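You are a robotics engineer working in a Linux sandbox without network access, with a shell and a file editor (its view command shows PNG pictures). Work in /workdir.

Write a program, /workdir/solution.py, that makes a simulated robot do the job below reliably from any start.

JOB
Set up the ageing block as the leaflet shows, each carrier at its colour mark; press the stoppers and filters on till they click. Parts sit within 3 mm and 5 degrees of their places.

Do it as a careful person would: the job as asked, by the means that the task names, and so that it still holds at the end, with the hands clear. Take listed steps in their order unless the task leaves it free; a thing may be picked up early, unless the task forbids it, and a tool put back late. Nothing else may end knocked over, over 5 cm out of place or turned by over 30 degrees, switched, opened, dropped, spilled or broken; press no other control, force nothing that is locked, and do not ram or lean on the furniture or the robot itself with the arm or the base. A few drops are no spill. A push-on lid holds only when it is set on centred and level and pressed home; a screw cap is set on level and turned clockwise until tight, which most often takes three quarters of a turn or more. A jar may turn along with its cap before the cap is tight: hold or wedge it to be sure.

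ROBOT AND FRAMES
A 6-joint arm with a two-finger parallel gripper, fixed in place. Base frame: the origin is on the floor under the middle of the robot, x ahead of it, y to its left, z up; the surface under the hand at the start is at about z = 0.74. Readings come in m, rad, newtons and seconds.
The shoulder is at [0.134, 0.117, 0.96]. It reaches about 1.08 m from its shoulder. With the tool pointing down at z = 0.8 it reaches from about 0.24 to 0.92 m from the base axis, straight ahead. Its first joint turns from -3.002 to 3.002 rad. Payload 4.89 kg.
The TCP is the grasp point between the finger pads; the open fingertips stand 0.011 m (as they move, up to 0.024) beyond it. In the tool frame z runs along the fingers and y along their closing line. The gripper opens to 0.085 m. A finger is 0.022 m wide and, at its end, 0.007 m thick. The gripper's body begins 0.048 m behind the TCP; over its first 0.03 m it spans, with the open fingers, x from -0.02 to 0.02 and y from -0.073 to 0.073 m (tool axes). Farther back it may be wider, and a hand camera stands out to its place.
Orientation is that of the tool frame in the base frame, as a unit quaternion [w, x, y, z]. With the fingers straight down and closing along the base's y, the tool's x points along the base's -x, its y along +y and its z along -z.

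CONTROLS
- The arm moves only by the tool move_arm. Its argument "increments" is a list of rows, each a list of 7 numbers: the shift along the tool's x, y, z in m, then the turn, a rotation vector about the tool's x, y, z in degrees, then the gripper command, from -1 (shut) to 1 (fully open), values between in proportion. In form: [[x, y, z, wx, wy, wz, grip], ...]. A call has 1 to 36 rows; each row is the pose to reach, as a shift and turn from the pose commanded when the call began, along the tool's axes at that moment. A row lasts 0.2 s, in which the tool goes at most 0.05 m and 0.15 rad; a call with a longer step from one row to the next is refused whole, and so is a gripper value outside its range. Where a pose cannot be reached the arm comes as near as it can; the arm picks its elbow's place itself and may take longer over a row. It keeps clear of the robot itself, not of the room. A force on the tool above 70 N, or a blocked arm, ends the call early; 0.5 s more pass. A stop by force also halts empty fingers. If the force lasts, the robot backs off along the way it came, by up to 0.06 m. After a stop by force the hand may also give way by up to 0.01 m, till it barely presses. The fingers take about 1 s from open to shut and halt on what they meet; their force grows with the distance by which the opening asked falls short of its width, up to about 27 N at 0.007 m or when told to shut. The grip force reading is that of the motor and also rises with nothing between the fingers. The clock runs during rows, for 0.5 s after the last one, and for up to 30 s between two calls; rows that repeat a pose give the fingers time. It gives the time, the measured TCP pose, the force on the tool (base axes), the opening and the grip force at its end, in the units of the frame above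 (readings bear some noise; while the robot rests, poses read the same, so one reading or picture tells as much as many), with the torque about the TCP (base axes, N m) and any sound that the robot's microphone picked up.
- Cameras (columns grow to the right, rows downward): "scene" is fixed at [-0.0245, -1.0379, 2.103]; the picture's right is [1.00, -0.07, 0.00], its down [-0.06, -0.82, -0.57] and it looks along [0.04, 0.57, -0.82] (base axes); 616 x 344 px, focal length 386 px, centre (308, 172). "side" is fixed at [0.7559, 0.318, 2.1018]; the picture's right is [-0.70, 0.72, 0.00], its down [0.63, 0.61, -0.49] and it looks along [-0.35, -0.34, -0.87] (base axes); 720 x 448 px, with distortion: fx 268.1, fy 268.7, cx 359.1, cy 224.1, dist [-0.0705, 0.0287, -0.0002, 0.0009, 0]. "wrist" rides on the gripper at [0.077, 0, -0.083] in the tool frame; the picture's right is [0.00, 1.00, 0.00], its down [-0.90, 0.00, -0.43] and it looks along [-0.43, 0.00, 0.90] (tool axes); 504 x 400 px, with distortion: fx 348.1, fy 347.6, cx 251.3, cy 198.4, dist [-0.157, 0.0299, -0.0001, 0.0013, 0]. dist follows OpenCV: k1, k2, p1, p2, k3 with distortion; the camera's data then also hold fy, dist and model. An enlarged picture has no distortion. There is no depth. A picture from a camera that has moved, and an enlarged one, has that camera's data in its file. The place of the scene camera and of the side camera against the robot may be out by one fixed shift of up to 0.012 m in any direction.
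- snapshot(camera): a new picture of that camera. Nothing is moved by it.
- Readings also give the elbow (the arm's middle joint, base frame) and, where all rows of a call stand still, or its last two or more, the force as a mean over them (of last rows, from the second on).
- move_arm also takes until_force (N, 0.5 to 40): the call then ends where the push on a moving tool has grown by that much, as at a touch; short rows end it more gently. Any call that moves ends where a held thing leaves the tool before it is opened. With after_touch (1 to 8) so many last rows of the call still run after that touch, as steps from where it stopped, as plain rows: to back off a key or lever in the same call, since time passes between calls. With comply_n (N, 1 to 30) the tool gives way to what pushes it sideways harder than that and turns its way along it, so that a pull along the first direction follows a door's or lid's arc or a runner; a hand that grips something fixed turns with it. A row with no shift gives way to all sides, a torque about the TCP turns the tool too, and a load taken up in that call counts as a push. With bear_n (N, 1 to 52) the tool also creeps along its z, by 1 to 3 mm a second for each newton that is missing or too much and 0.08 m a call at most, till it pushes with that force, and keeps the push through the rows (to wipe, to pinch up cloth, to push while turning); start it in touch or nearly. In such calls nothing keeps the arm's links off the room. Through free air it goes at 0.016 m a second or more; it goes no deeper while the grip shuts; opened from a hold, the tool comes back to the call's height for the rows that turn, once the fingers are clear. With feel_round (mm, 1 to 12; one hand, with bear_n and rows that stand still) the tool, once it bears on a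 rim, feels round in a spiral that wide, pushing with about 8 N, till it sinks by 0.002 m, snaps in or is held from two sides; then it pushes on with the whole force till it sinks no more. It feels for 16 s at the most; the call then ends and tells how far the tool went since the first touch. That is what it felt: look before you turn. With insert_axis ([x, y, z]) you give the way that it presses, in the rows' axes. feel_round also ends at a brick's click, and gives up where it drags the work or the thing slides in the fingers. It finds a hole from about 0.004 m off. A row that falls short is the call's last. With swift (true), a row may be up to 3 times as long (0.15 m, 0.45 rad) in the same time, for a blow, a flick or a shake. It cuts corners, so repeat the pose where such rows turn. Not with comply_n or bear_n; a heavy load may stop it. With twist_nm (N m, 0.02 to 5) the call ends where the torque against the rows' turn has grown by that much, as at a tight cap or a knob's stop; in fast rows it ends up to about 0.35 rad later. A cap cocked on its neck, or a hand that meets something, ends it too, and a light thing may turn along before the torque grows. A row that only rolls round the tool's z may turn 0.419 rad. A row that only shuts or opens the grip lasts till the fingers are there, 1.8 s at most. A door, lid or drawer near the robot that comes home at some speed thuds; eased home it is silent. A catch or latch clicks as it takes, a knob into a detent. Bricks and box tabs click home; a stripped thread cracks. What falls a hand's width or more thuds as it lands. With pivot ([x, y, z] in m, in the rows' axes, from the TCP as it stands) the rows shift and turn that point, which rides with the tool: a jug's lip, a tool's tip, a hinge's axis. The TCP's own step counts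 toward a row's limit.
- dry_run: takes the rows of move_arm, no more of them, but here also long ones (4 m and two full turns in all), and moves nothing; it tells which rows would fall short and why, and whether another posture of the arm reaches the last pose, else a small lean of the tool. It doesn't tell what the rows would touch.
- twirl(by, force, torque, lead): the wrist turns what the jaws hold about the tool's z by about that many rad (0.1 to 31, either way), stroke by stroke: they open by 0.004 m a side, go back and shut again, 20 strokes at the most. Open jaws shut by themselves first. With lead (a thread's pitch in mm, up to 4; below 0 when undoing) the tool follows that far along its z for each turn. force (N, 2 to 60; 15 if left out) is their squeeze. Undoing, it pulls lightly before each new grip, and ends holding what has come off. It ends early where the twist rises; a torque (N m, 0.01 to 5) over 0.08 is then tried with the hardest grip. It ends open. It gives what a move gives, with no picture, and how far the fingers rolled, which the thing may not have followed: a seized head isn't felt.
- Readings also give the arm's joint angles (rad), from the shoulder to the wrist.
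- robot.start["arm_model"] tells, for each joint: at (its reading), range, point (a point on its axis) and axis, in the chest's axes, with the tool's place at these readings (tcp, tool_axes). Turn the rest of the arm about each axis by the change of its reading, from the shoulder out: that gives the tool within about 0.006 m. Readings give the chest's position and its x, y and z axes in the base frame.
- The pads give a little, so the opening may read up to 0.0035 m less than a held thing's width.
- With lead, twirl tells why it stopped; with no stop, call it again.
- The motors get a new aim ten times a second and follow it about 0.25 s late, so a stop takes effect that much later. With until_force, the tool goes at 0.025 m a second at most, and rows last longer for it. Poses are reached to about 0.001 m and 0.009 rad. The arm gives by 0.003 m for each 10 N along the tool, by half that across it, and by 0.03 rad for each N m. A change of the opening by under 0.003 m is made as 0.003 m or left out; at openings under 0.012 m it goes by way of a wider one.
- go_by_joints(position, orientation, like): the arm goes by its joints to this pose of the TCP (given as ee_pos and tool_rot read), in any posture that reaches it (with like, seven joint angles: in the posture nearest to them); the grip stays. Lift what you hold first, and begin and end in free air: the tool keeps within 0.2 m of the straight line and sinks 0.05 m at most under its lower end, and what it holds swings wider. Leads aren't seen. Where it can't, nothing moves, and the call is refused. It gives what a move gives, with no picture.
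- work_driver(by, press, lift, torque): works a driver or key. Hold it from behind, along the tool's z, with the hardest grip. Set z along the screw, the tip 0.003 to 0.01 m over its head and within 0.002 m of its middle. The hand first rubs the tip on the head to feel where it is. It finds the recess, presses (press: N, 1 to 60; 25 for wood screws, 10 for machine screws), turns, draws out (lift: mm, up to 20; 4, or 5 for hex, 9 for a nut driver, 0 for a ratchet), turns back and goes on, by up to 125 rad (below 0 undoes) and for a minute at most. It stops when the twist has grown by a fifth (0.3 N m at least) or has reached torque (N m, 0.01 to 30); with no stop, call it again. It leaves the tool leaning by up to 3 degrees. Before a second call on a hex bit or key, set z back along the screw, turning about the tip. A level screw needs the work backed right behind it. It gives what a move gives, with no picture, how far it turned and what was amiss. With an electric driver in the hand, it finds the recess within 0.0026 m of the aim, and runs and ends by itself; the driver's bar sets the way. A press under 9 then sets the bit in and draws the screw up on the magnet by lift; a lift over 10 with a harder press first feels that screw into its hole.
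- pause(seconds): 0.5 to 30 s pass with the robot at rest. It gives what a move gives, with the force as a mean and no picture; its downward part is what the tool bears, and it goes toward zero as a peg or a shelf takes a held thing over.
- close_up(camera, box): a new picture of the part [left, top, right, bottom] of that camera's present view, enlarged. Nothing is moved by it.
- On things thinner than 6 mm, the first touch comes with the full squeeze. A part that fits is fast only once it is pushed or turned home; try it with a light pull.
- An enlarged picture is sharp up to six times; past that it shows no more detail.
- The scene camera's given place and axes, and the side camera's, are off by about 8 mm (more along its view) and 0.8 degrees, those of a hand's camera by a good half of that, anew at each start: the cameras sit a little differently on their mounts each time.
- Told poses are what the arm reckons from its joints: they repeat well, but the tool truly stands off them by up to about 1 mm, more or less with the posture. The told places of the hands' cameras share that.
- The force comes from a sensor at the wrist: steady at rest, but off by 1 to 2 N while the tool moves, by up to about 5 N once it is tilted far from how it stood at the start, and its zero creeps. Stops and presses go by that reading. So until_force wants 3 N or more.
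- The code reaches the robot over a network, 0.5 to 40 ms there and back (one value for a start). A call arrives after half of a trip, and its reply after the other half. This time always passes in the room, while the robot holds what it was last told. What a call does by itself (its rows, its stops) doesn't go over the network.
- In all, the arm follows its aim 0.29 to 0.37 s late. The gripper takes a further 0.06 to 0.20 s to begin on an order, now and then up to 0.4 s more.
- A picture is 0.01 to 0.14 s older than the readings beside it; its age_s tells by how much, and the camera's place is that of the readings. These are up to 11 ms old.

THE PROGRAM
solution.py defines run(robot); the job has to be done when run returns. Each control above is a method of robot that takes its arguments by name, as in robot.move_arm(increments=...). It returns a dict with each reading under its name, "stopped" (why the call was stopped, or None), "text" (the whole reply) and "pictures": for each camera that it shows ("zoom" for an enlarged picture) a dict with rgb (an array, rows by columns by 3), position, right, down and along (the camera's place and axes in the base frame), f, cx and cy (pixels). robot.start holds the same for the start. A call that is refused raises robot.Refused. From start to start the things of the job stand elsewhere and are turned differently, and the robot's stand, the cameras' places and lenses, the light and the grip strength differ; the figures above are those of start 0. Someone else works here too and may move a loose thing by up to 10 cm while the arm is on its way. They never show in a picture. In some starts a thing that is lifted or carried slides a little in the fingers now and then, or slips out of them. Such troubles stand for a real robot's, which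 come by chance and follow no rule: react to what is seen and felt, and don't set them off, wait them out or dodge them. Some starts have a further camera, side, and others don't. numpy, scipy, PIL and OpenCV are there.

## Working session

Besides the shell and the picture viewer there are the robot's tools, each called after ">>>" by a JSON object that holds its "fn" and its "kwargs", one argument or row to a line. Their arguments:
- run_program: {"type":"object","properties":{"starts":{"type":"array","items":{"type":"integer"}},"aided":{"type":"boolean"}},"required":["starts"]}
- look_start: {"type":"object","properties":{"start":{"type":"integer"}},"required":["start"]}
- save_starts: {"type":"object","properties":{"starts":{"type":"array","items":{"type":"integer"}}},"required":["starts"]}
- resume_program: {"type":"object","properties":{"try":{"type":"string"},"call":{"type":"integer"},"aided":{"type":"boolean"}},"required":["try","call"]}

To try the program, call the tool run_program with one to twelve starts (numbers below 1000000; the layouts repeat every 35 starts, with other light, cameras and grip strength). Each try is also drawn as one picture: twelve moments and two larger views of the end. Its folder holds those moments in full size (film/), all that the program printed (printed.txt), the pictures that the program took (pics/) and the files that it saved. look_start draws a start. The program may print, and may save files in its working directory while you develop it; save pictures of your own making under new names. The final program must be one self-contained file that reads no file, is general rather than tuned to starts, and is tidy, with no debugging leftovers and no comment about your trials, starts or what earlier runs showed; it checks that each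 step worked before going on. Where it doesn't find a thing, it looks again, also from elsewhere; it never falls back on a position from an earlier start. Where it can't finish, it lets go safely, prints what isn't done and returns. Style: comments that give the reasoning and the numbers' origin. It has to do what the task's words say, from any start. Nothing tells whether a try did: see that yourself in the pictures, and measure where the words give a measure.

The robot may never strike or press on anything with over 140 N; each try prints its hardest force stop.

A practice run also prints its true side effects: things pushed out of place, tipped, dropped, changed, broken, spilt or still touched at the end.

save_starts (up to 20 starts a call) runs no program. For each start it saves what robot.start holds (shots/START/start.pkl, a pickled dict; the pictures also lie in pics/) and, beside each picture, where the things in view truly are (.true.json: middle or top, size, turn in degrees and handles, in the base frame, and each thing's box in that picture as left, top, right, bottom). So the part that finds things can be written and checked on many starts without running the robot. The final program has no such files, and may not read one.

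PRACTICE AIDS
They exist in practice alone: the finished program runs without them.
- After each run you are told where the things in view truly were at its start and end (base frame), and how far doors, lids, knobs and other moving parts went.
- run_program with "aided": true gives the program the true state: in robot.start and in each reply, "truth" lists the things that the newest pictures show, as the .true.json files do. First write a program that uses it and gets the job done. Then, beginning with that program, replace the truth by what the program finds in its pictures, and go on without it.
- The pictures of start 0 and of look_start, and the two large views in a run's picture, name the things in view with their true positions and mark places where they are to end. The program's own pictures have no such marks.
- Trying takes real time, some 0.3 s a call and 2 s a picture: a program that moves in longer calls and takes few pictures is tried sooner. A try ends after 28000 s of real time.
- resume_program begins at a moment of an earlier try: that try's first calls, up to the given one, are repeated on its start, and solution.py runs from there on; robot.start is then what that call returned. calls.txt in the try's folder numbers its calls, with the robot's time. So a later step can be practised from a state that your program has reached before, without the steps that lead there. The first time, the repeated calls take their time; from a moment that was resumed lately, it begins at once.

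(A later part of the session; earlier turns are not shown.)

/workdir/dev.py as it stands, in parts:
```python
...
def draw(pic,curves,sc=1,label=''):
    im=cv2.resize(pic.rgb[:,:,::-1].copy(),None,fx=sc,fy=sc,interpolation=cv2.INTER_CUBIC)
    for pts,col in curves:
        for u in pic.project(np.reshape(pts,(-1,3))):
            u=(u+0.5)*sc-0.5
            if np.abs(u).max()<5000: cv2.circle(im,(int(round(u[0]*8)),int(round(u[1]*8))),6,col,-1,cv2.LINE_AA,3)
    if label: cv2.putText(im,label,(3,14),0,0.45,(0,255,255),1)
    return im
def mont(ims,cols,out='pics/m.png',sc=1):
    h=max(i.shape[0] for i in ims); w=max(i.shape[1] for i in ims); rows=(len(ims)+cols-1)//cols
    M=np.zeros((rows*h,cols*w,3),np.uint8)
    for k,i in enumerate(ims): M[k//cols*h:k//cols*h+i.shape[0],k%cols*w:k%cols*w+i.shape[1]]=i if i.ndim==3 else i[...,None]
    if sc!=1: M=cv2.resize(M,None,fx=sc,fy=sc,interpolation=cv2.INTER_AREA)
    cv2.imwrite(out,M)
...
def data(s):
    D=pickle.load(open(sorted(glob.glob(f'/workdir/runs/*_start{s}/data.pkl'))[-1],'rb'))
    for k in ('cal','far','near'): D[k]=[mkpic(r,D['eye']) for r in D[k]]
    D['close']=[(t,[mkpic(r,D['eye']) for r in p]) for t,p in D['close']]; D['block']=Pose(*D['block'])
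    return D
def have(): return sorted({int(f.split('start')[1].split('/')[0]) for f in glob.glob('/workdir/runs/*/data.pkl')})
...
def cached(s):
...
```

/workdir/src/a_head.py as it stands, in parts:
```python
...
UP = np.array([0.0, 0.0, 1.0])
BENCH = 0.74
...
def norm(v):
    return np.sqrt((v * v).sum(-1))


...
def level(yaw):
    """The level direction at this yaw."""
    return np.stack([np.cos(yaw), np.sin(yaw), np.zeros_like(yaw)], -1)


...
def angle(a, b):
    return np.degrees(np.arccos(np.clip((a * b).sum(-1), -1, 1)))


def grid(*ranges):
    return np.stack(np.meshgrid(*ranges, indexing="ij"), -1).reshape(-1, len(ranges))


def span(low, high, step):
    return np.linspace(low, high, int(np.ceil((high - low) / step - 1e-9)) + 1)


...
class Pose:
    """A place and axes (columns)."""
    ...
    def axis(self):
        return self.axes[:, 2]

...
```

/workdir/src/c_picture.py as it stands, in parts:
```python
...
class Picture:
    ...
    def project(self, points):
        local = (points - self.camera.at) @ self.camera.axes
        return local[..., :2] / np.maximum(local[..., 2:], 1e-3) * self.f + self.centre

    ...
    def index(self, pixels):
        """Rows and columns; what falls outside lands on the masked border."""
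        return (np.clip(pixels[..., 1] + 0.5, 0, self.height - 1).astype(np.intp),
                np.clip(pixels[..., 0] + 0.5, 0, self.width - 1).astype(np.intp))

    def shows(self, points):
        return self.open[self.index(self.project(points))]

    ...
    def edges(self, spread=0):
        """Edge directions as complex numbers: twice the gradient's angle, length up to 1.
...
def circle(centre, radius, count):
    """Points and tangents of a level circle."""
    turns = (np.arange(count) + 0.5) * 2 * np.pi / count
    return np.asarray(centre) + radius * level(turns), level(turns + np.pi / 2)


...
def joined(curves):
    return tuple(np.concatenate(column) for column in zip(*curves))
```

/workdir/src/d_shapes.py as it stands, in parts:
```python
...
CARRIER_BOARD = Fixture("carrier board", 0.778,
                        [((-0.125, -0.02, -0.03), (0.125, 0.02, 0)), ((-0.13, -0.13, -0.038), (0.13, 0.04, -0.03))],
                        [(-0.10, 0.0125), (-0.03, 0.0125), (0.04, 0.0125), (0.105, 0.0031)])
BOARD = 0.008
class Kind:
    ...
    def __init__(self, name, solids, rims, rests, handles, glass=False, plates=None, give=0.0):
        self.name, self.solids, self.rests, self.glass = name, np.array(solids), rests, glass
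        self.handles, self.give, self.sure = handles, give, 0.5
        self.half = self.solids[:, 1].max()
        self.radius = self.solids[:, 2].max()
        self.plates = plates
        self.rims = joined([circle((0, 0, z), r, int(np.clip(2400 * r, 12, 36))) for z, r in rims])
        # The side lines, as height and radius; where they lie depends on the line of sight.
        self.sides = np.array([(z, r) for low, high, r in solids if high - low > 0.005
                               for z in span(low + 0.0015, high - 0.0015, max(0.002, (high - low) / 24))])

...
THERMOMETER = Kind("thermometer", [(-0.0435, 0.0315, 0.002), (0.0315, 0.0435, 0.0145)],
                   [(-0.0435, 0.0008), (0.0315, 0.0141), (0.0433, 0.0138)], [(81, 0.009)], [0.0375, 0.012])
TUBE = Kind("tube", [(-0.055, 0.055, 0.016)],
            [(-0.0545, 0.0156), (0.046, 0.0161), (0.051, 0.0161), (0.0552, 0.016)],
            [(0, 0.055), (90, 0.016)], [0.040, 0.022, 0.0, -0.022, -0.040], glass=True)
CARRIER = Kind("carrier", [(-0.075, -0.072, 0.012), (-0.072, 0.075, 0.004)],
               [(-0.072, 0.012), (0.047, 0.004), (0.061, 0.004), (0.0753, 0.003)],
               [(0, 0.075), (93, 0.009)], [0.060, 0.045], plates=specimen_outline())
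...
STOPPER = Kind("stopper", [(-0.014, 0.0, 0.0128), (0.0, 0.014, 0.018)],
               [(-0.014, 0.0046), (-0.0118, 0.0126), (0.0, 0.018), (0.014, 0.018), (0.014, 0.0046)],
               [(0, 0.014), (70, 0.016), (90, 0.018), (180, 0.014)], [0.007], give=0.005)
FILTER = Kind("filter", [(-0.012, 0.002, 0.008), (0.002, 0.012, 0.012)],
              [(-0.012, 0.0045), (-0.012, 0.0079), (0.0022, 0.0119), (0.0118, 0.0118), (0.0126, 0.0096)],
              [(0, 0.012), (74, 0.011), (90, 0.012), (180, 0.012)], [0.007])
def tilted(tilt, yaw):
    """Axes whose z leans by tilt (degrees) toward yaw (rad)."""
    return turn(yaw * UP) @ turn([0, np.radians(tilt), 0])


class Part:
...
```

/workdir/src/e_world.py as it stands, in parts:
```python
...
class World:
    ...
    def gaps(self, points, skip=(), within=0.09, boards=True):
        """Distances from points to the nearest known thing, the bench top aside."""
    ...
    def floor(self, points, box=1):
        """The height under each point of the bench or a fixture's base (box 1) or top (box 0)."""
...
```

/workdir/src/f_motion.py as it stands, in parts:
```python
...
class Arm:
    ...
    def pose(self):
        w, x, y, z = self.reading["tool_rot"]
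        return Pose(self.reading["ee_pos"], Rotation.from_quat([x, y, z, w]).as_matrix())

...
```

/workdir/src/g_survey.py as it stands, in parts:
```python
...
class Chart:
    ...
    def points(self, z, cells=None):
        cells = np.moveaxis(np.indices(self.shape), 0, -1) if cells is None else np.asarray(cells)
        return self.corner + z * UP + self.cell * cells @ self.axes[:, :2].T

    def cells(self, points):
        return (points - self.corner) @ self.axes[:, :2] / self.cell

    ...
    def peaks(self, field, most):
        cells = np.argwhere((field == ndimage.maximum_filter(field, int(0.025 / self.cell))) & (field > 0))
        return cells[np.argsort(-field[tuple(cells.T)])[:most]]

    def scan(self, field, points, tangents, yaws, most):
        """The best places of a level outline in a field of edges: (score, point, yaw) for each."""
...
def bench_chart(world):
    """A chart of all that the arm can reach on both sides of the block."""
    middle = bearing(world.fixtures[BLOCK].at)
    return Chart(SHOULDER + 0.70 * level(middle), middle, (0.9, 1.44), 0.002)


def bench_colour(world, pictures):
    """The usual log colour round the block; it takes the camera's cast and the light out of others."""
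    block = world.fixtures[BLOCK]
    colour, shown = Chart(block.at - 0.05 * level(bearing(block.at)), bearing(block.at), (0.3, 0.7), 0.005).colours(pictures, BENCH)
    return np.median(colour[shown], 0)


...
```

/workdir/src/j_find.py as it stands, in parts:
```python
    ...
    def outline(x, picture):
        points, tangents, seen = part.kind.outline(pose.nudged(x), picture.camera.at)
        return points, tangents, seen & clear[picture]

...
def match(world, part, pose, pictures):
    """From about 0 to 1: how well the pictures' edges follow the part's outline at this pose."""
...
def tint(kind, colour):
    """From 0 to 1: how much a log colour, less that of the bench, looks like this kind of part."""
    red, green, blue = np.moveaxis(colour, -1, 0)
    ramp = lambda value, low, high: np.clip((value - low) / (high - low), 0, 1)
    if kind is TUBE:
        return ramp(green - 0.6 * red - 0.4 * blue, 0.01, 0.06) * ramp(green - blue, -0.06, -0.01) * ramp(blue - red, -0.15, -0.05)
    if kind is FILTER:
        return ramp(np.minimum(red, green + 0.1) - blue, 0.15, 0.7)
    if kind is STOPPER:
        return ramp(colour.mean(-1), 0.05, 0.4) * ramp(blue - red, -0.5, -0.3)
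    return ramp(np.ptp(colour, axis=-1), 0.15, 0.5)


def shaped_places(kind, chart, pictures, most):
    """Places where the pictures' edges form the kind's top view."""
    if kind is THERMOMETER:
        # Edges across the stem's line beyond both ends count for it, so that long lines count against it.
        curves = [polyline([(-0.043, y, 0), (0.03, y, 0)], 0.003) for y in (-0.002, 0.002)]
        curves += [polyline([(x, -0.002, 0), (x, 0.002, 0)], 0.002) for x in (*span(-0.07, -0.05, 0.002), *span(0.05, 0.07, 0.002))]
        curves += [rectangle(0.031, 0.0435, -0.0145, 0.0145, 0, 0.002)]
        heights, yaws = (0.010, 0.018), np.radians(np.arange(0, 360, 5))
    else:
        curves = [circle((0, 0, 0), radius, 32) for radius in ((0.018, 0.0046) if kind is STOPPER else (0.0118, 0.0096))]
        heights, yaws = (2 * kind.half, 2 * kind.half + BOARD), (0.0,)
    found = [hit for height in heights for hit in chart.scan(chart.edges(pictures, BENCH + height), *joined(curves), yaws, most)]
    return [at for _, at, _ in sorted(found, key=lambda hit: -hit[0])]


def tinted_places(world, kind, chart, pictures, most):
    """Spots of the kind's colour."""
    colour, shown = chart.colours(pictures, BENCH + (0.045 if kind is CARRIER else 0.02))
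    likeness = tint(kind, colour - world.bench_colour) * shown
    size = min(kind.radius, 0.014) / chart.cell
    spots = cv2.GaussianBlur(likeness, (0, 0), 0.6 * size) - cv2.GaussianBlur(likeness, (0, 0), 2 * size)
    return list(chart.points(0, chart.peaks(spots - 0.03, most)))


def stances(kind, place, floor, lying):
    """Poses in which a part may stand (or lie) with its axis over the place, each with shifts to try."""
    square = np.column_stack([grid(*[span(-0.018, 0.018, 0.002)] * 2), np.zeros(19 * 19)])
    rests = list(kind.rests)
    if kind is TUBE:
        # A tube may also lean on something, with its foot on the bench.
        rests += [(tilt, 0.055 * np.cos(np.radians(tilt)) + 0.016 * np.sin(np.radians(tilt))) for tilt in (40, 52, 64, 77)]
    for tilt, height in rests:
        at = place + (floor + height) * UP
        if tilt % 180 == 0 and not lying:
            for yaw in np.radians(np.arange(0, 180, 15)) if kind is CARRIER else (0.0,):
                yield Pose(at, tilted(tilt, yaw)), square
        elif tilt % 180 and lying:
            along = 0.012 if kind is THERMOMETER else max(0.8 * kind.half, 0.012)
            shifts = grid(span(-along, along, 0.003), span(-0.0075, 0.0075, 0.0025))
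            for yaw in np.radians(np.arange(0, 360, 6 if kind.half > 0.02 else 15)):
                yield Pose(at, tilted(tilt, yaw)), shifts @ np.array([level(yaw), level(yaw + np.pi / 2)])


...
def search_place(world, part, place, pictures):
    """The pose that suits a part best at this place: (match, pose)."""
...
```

```bash
cd /workdir && cat > t.py <<'E'
from dev import *
ims=[]
for s in (0,10,14,22):
    D=data(s); w,c=cached(s); P=D['far']+D['near']
    p=[p for p in w.parts if p.kind is THERMOMETER][0]
    ch=bench_chart(w); F=ch.edges(P,.752)
    hsv=np.dstack([(np.angle(F)%(2*np.pi))*90/np.pi,np.full(F.shape,255),np.abs(F).clip(0,1)*255]).astype(np.uint8)
    im=cv2.cvtColor(hsv,cv2.COLOR_HSV2BGR)
    for a in shaped_places(THERMOMETER,ch,P,8): cv2.circle(im,tuple(ch.cells(a).astype(int)[::-1].tolist()),4,(255,255,255),1)
    cv2.circle(im,tuple(ch.cells(p.pose.at).astype(int)[::-1].tolist()),30,(255,255,255),1)
    ims.append(im[::-1,::-1])
mont(ims,2,sc=1.2)
E
python3 t.py
```

```text
(no output)
```

View /workdir/pics/m.png

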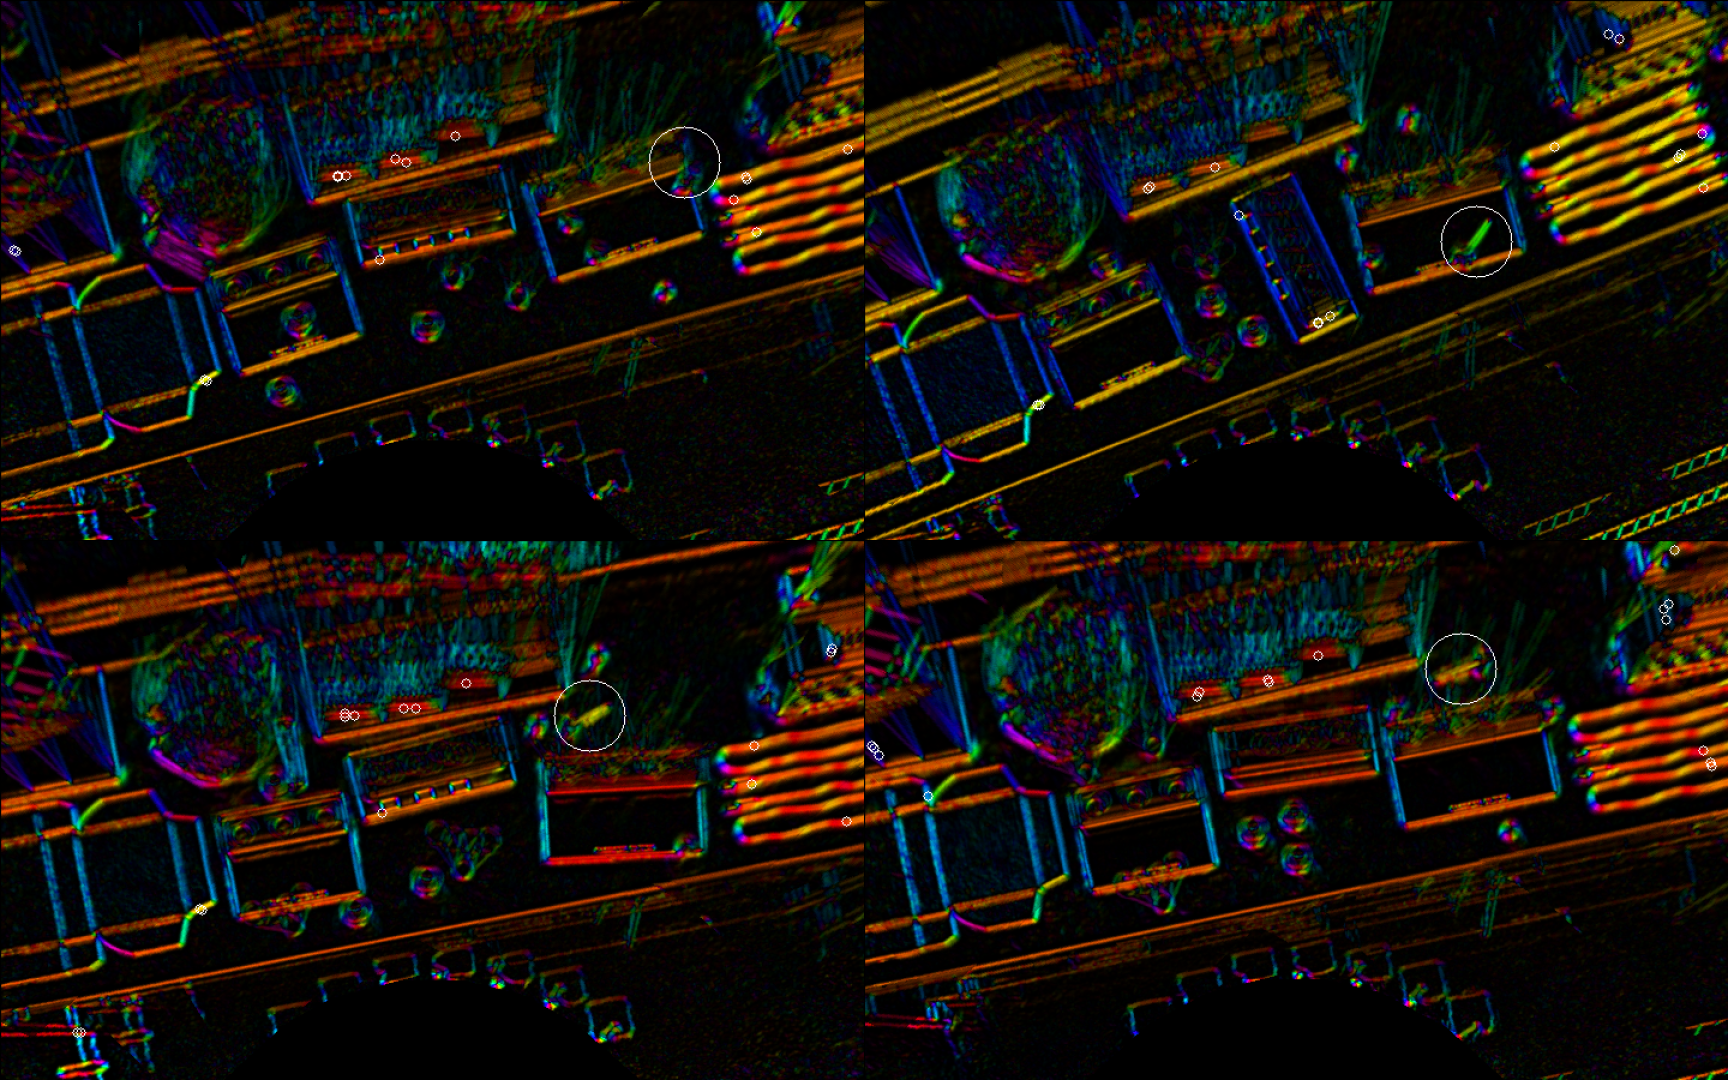

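```bash
cd /workdir && python3 - <<'E'
p='src/j_find.py'; s=open(p).read()
a=s.index('def shaped_places'); b=s.index('def tinted_places')
s=s[:a]+'''def round_places(kind, chart, pictures, most):
    """Places where the pictures' edges form the rims on top of a standing stopper or filter."""
    rims = joined([circle((0, 0, 0), radius, 32) for _, radius in kind.circles[-2:]])
    found = [hit for floor in (BENCH, BENCH + BOARD)
             for hit in chart.scan(chart.edges(pictures, floor + 2 * kind.half), *rims, (0.0,), most)]
    return [at for _, at, _ in sorted(found, key=lambda hit: -hit[0])[:most]]


def raised_places(world, chart, cloud, most):
    """Small things that stand up to 0.035 m high in the stereo points and are not known yet."""
    cloud = cloud[world.gaps(cloud, within=0.01) > 0.005]
    cells = np.round(chart.cells(cloud)).astype(int)
    inside = ((cells >= 0) & (cells < chart.shape)).all(1)
    low = cloud[:, 2] < world.floor(cloud) + 0.035
    maps = np.zeros((2, *chart.shape), np.float32)
    maps[(low[inside].astype(int), *cells[inside].T)] = 1
    size = 0.012 / chart.cell
    spots = cv2.GaussianBlur(maps[1], (0, 0), 0.6 * size) - cv2.GaussianBlur(maps[1] + 2 * maps[0], (0, 0), 2 * size)
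    return list(chart.points(0, chart.peaks(spots, most)))


'''+s[b:]
open(p,'w').write(s)
p='src/d_shapes.py'; s=open(p).read()
s=s.replace("        self.plates = plates\n","        self.plates, self.circles = plates, rims\n")
open(p,'w').write(s)
E
cat > t.py <<'E'
from dev import *
for s in have():
    w,c=cached(s); p=[p for p in w.parts if p.kind is THERMOMETER][0]; w.parts.remove(p); ch=bench_chart(w)
    pl=raised_places(w,ch,c,30); d=norm((np.array(pl)-p.pose([0,0,.0375]))[:,:2]); ok=np.flatnonzero(d<.015)
    print(s,f"{ok[0]}:{d[ok[0]]*1000:.0f}" if len(ok) else 'X',(norm(c-p.pose([0,0,.0375]))<.022).sum(),end=' | ')
E
python3 t.py
```

```text
0 0:3 850 | 1 0:0 331 | 2 0:5 408 | 3 0:7 1376 | 4 0:3 508 | 5 0:4 609 | 6 0:3 467 | 7 0:5 414 | 8 0:6 620 | 9 1:11 190 | 10 0:8 1241 | 11 0:6 289 | 12 0:4 396 | 13 0:8 792 | 14 0:3 545 | 15 0:2 748 | 16 0:6 636 | 17 3:2 1167 | 18 0:3 370 | 19 0:9 212 | 20 0:4 1150 | 21 0:1 318 | 22 0:1 408 | 23 0:6 720 | 24 0:5 515 | 25 0:1 316 | 26 3:3 1054 | 27 0:3 909 | 28 0:3 1060 | 29 0:4 411 | 30 2:12 1718 | 31 0:9 611 | 32 0:1 490 | 33 0:3 496 | 34 0:4 470 | 
```

```bash
cd /workdir && python3 - <<'E'
p='src/j_find.py'; s=open(p).read()
s=s.replace('''            along = 0.012 if kind is THERMOMETER else max(0.8 * kind.half, 0.012)
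            shifts = grid(span(-along, along, 0.003), span(-0.0075, 0.0075, 0.0025))
            for yaw in np.radians(np.arange(0, 360, 6 if kind.half > 0.02 else 15)):
                yield Pose(at, tilted(tilt, yaw)), shifts @ np.array([level(yaw), level(yaw + np.pi / 2)])
''','''            # A thermometer is spotted by its dial, a tube or a carrier anywhere along its length.
            mark, along, across = (0.037, 0.012, 0.01) if kind is THERMOMETER else (0, max(0.8 * kind.half, 0.012), 0.0075)
            shifts = grid(span(-along, along, 0.003) - mark, span(-across, across, 0.0025))
            for yaw in np.radians(np.arange(0, 360, 6 if kind.half > 0.02 else 15)):
                yield Pose(at, tilted(tilt, yaw)), shifts @ np.array([level(yaw), level(yaw + np.pi / 2)])
''')
s=s.replace('''def stances(''','''def likely_places(world, kind, chart, pictures, cloud):
    """Places worth a search for this kind of part, the likeliest first."""
    if kind is CARRIER and CARRIER_BOARD in world.fixtures:
        yield from (world.fixtures[CARRIER_BOARD]((x, 0, 0)) * (1, 1, 0) for x in CARRIER_BOARD.holes[:3, 0])
    if kind in (STOPPER, FILTER):
        yield from round_places(kind, chart, pictures, 4)
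    if kind in (TUBE, CARRIER, FILTER):
        yield from tinted_places(world, kind, chart, pictures, 5 if kind is FILTER else 10)
    yield from raised_places(world, chart, cloud, 10)


def stances(''')
s=s.replace('''    if kind is STOPPER:
        return ramp(colour.mean(-1), 0.05, 0.4) * ramp(blue - red, -0.5, -0.3)
''','')
open(p,'w').write(s)
E
cat > t.py <<'E'
from dev import *
R=[]
for s in have()[int(sys.argv[1])::2]:
    D=data(s); w,c=cached(s); true=w.parts; w.parts=[]; P=D['far']+D['near']; w.bench_colour=bench_colour(w,P); ch=bench_chart(w); out=[]; t0=time.time()
    for k in (CARRIER,TUBE,STOPPER,FILTER,THERMOMETER):
        T=[p for p in true if p.kind is k]; done=[]; bad=[]; extra=0
        for place in likely_places(w,k,ch,P,c):
            if len(done)==len(T):
                extra+=1
                if extra>2: break
            if any(norm((q.pose.at-place)[:2])<.02 for q in w.parts): continue
            part=Part(k,None); sc,pose=search_place(w,part,place,P)
            if pose is None: continue
            hit=[t for t in T if norm(t.pose.at-pose.at)<.006 and angle(t.pose.axis,pose.axis)<15]
            if hit and hit[0] not in [d[0] for d in done]:
                done.append((hit[0],sc)); part.pose=pose; w.parts.append(part)
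            elif not hit:
                near=min(norm(t.pose.at-pose.at) for t in T); bad.append((sc,near))
        R.append((s,k.name,[(round(d[1],2),d[0].pose.axis[2]<.9) for d in done],bad))
        out.append(k.name[:2]+' '+','.join(f"{d[1]*100:.0f}{'*' if d[0].pose.axis[2]<.9 else ''}" for d in done)+('' if len(done)==len(T) else ' MISS')+'/'+','.join(f"{b[0]*100:.0f}{'n' if b[1]<.04 else ''}" for b in sorted(bad)[::-1][:2]))
    print(s,' | '.join(out),round(time.time()-t0),flush=True)
E
export OMP_NUM_THREADS=1 OPENBLAS_NUM_THREADS=1; (timeout 570 python3 t.py 0 > o0 2>&1 & timeout 570 python3 t.py 1 > o1 2>&1; wait); cat o0 o1
```

```text
0 ca 44,52,50/21 | tu 50,43,23*/8 | st 69,73,63/31 | fi 89,87,87/23 | th 37*/19,19 10
2 ca 41,48,45/29,6 | tu 52,51 MISS/42n,37 | st 66,61,66/29 | fi 88,79,74/36 | th 43*/23,7 25
4 ca 50,51,47/ | tu 45,49,52/27,26 | st 66,70,66/35,35 | fi 90,87,86/32 | th 43*/41,22 11
6 ca 30,33,30/10 | tu 45,48 MISS/42n,29 | st 69,62,66/34 | fi 84,76,80/39 | th 46*/28 31
8 ca 44,43,38/23,18 | tu 38,31 MISS/40n,31 | st 66,73 MISS/33,29 | fi 87,81,58*/36 | th 46*/35,13 39
10 ca 37,42,43/27 | tu 38,44,37/24,7 | st 65,59 MISS/36,33n | fi 87,77,80/33 | th 49*/28,9 20
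12 ca 37,45,42/ | tu 52,49,45/14 | st 66,63,71/31 | fi 80,75,67/22 | th 38*/21,18 12
14 ca 43,47,43/40 | tu 32,49 MISS/37,35 | st 78,74,73/35 | fi 84,80,74/ | th 44*/20,12 32
16 ca 43,52 MISS/45,45 | tu 33,32,39*/34,15 | st 63,65,58/30 | fi 82,87,83/35 | th 40*/35,21 25
18 ca 44,49,46/31,11 | tu 38,43,37/29,11 | st 60,72 MISS/36n,34 | fi 87,67,76/34 | th 49*/47,17 17
20 ca 43,45,44/23 | tu 37,36,44/15 | st 71,69,73/28 | fi 79,80,73/31 | th  MISS/31,29 14
22 ca 40,47,43/18 | tu 44,41,40/9,5 | st 67,63,64/30 | fi 89,71,72/45,40 | th 42*/34,27 14
24 ca 33,40,38/21,21 | tu 44,47,36/13 | st 62,56,51/34 | fi 80,82,73/24,17 | th 40*/22 13
26 ca 42,49,50/22,21 | tu 46,42,41/27,20 | st 77,66,69/33 | fi 78,79,80/24 | th 40*/22,21 18
28 ca 44,50,44/32,20 | tu 43,40,37/26,10 | st 67,63,61/36 | fi 86,86,73/32,31 | th 45*/30 15
30 ca 43,48,46/ | tu 44,39 MISS/32,31 | st 71,76,69/38 | fi 84,83,77/ | th 38*/26,23 34
32 ca 37,41,36/ | tu 39,28,31/29,24 | st 67,60,60/35 | fi 80,76,75/39,35 | th 36*/25,22 15
34 ca 38,40,41/18,10 | tu 45,33,44/27 | st 63,67,70/30 | fi 77,56* MISS/48n,48n | th 50*/22 16
1 ca 33,43,41/16 | tu 35,43,41/27,14 | st 65,65,70/30 | fi 86,89,79/32 | th 44*/31,27 11
3 ca 37,43,42/28,22 | tu 27* MISS/46n,41n | st 65,68,68/34 | fi 82,84,73/25 | th 45*/29,28 27
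5 ca 23,27,26/32,25 | tu 29,36,33/34,23 | st 68,65,59/18 | fi 77,78,68*/35,34 | th 41*/39 14
7 ca 38,47,44/30,23 | tu 41 MISS/32,30 | st 76,69,68/26 | fi 85,83,52*/30,22 | th 45*/23,13 31
9 ca 46,50,48/30,23 | tu 48,43,40/31,25 | st 64,66,63/28 | fi 84,88,83/25 | th 35*/20,17 16
11 ca 42,49,45/28,23 | tu 34,49,40/32,27 | st 69,65,74/33 | fi 89,80,80/32 | th 42*/30,27 12
13 ca 29,34,28/19,16 | tu 41,36,43/29,22 | st 69,67,66/34 | fi 86,82,81/29 | th 36*/33 15
15 ca 38,46,44/22,12 | tu 48,45,41/28,27 | st 71,63,65/32 | fi 81,80,77/21 | th 47*/26,7 16
17 ca 41,47,48/30,26 | tu 49,45,40/41,24 | st 62,64,58/30 | fi 80,71,73/25,21 | th 42*/38,30 16
19 ca 44,50,47/30,19 | tu 37,42,42*/43n,43n | st 68,63,67/32 | fi 86,74,75/31 | th 47*/14,11 33
21 ca 40,46,43/21 | tu 35,43,36/30,11 | st 63,64,61/30 | fi 83,72,64*/24 | th 45*/22,10 15
23 ca 39,40,34/ | tu 40,43 MISS/42,39 | st 63,70,74/34 | fi 88,84,83/35 | th 40*/24 31
25 ca 42,48,44/ | tu 41,36,49/19 | st 68,64 MISS/35,31 | fi 79,84,76/ | th 42*/13,8 14
27 ca 41,48,44/23 | tu 31,50,37/34,33 | st 75,65,59/32 | fi 87,81,85/35 | th 44*/17,11 16
29 ca 41,49,45/ | tu 38,38,44/33 | st 68,66,63/31 | fi 75,76,77/37 | th 40*/24,17 12
31 ca 33,38,41/ | tu 47,42,39/31,22 | st 62,67,65/32 | fi 81,76,77/ | th 47*/33 15
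33 ca 36,42,36/30,18 | tu 44,36,39/46,20 | st 66,66,63/17 | fi 84,82,86/34 | th 46*/26,17 13
```

```bash
cd /workdir && cat > t.py <<'E'
from dev import *
ims=[]
for s,k in ((2,TUBE),(6,TUBE),(8,TUBE),(14,TUBE),(3,TUBE),(7,TUBE),(23,TUBE),(30,TUBE),(8,STOPPER),(10,STOPPER),(25,STOPPER),(20,THERMOMETER),(34,FILTER),(16,CARRIER)):
    D=data(s); w,c=cached(s); true=w.parts; w.parts=[p for p in true if p.kind is not k]; P=D['far']+D['near']; w.bench_colour=bench_colour(w,P); ch=bench_chart(w)
    pl=list(likely_places(w,k,ch,P,c))
    for t in true:
        if t.kind is not k: continue
        anchor=t.pose([0,0,.037]) if k is THERMOMETER else t.pose.at
        place=min(pl,key=lambda a:norm((a-anchor)[:2])); part=Part(k,None); sc,pose=search_place(w,part,place,P)
        if norm(t.pose.at-pose.at)<.006 and angle(t.pose.axis,pose.axis)<15: continue
        V=sorted([q for q in P if q.shows(t.pose.at)],key=lambda q:norm(q.camera.at-t.pose.at))[:4]
        print(s,k.name,'tilt',round(angle(t.pose.axis,UP)),'place off',round(norm((place-anchor)[:2])*1000),'found',round(sc,2),(pose.at-t.pose.at)*1000,round(angle(pose.axis,t.pose.axis)),'true',round(match(w,part,t.pose,V),2),len(V))
        pic=V[0]; o=k.outline(pose,pic.camera.at); im=draw(pic,[(o[0][o[2]][::2],(0,0,255))],2); u=pic.project(t.pose.at)*2
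        im=cv2.getRectSubPix(im,(300,300),(float(u[0]),float(u[1]))); cv2.putText(im,str(s),(3,14),0,.5,(0,255,255)); ims.append(im)
mont(ims,6)
E
python3 t.py
```

```text
2 tube tilt 0 place off 9 found 0.42 [-13.8287  -4.3684 -24.3325] 78 true 0.35 4
6 tube tilt 0 place off 2 found 0.42 [30.2173 25.2443 -1.3992] 42 true 0.36 4
8 tube tilt 0 place off 0 found 0.4 [ -5.0223   6.9933 -32.0913] 74 true 0.35 3
14 tube tilt 91 place off 15 found 0.16 [-29.884   -0.4805  -0.5594] 179 true 0.17 4
3 tube tilt 90 place off 3 found 0.46 [9.3343 0.8558 8.9072] 170 true 0.3 3
3 tube tilt 0 place off 1 found 0.32 [-19.3861   2.1306 -27.7752] 75 true 0.31 4
7 tube tilt 91 place off 29 found 0.15 [-13.082   -3.7814  25.0958] 29 true 0.14 4
7 tube tilt 91 place off 3 found 0.2 [-34.4309  -6.7803  11.8288] 19 true 0.07 4
23 tube tilt 0 place off 3 found 0.3 [  2.6609  -6.5912 -39.0438] 92 true 0.28 4
30 tube tilt 91 place off 50 found 0.14 [-93.5784   0.4292  -0.1413] 171 true 0.15 4
10 stopper tilt 68 place off 181 found 0.59 [-122.1155 -142.0764   -0.2368] 68 true 0.45 4
25 stopper tilt 68 place off 110 found 0.2 [-85.7872 -47.1012  10.8262] 44 true 0.17 4
20 thermometer tilt 75 place off 4 found 0.31 [ 26.0827 -45.527   -1.6215] 90 true 0.33 4
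34 filter tilt 71 place off 6 found 0.48 [ 4.0384 -2.9047 -4.2571] 110 true 0.21 4
16 carrier tilt 0 place off 1 found 0.25 [ 0.258   0.8054 28.1877] 0 true 0.32 4
```

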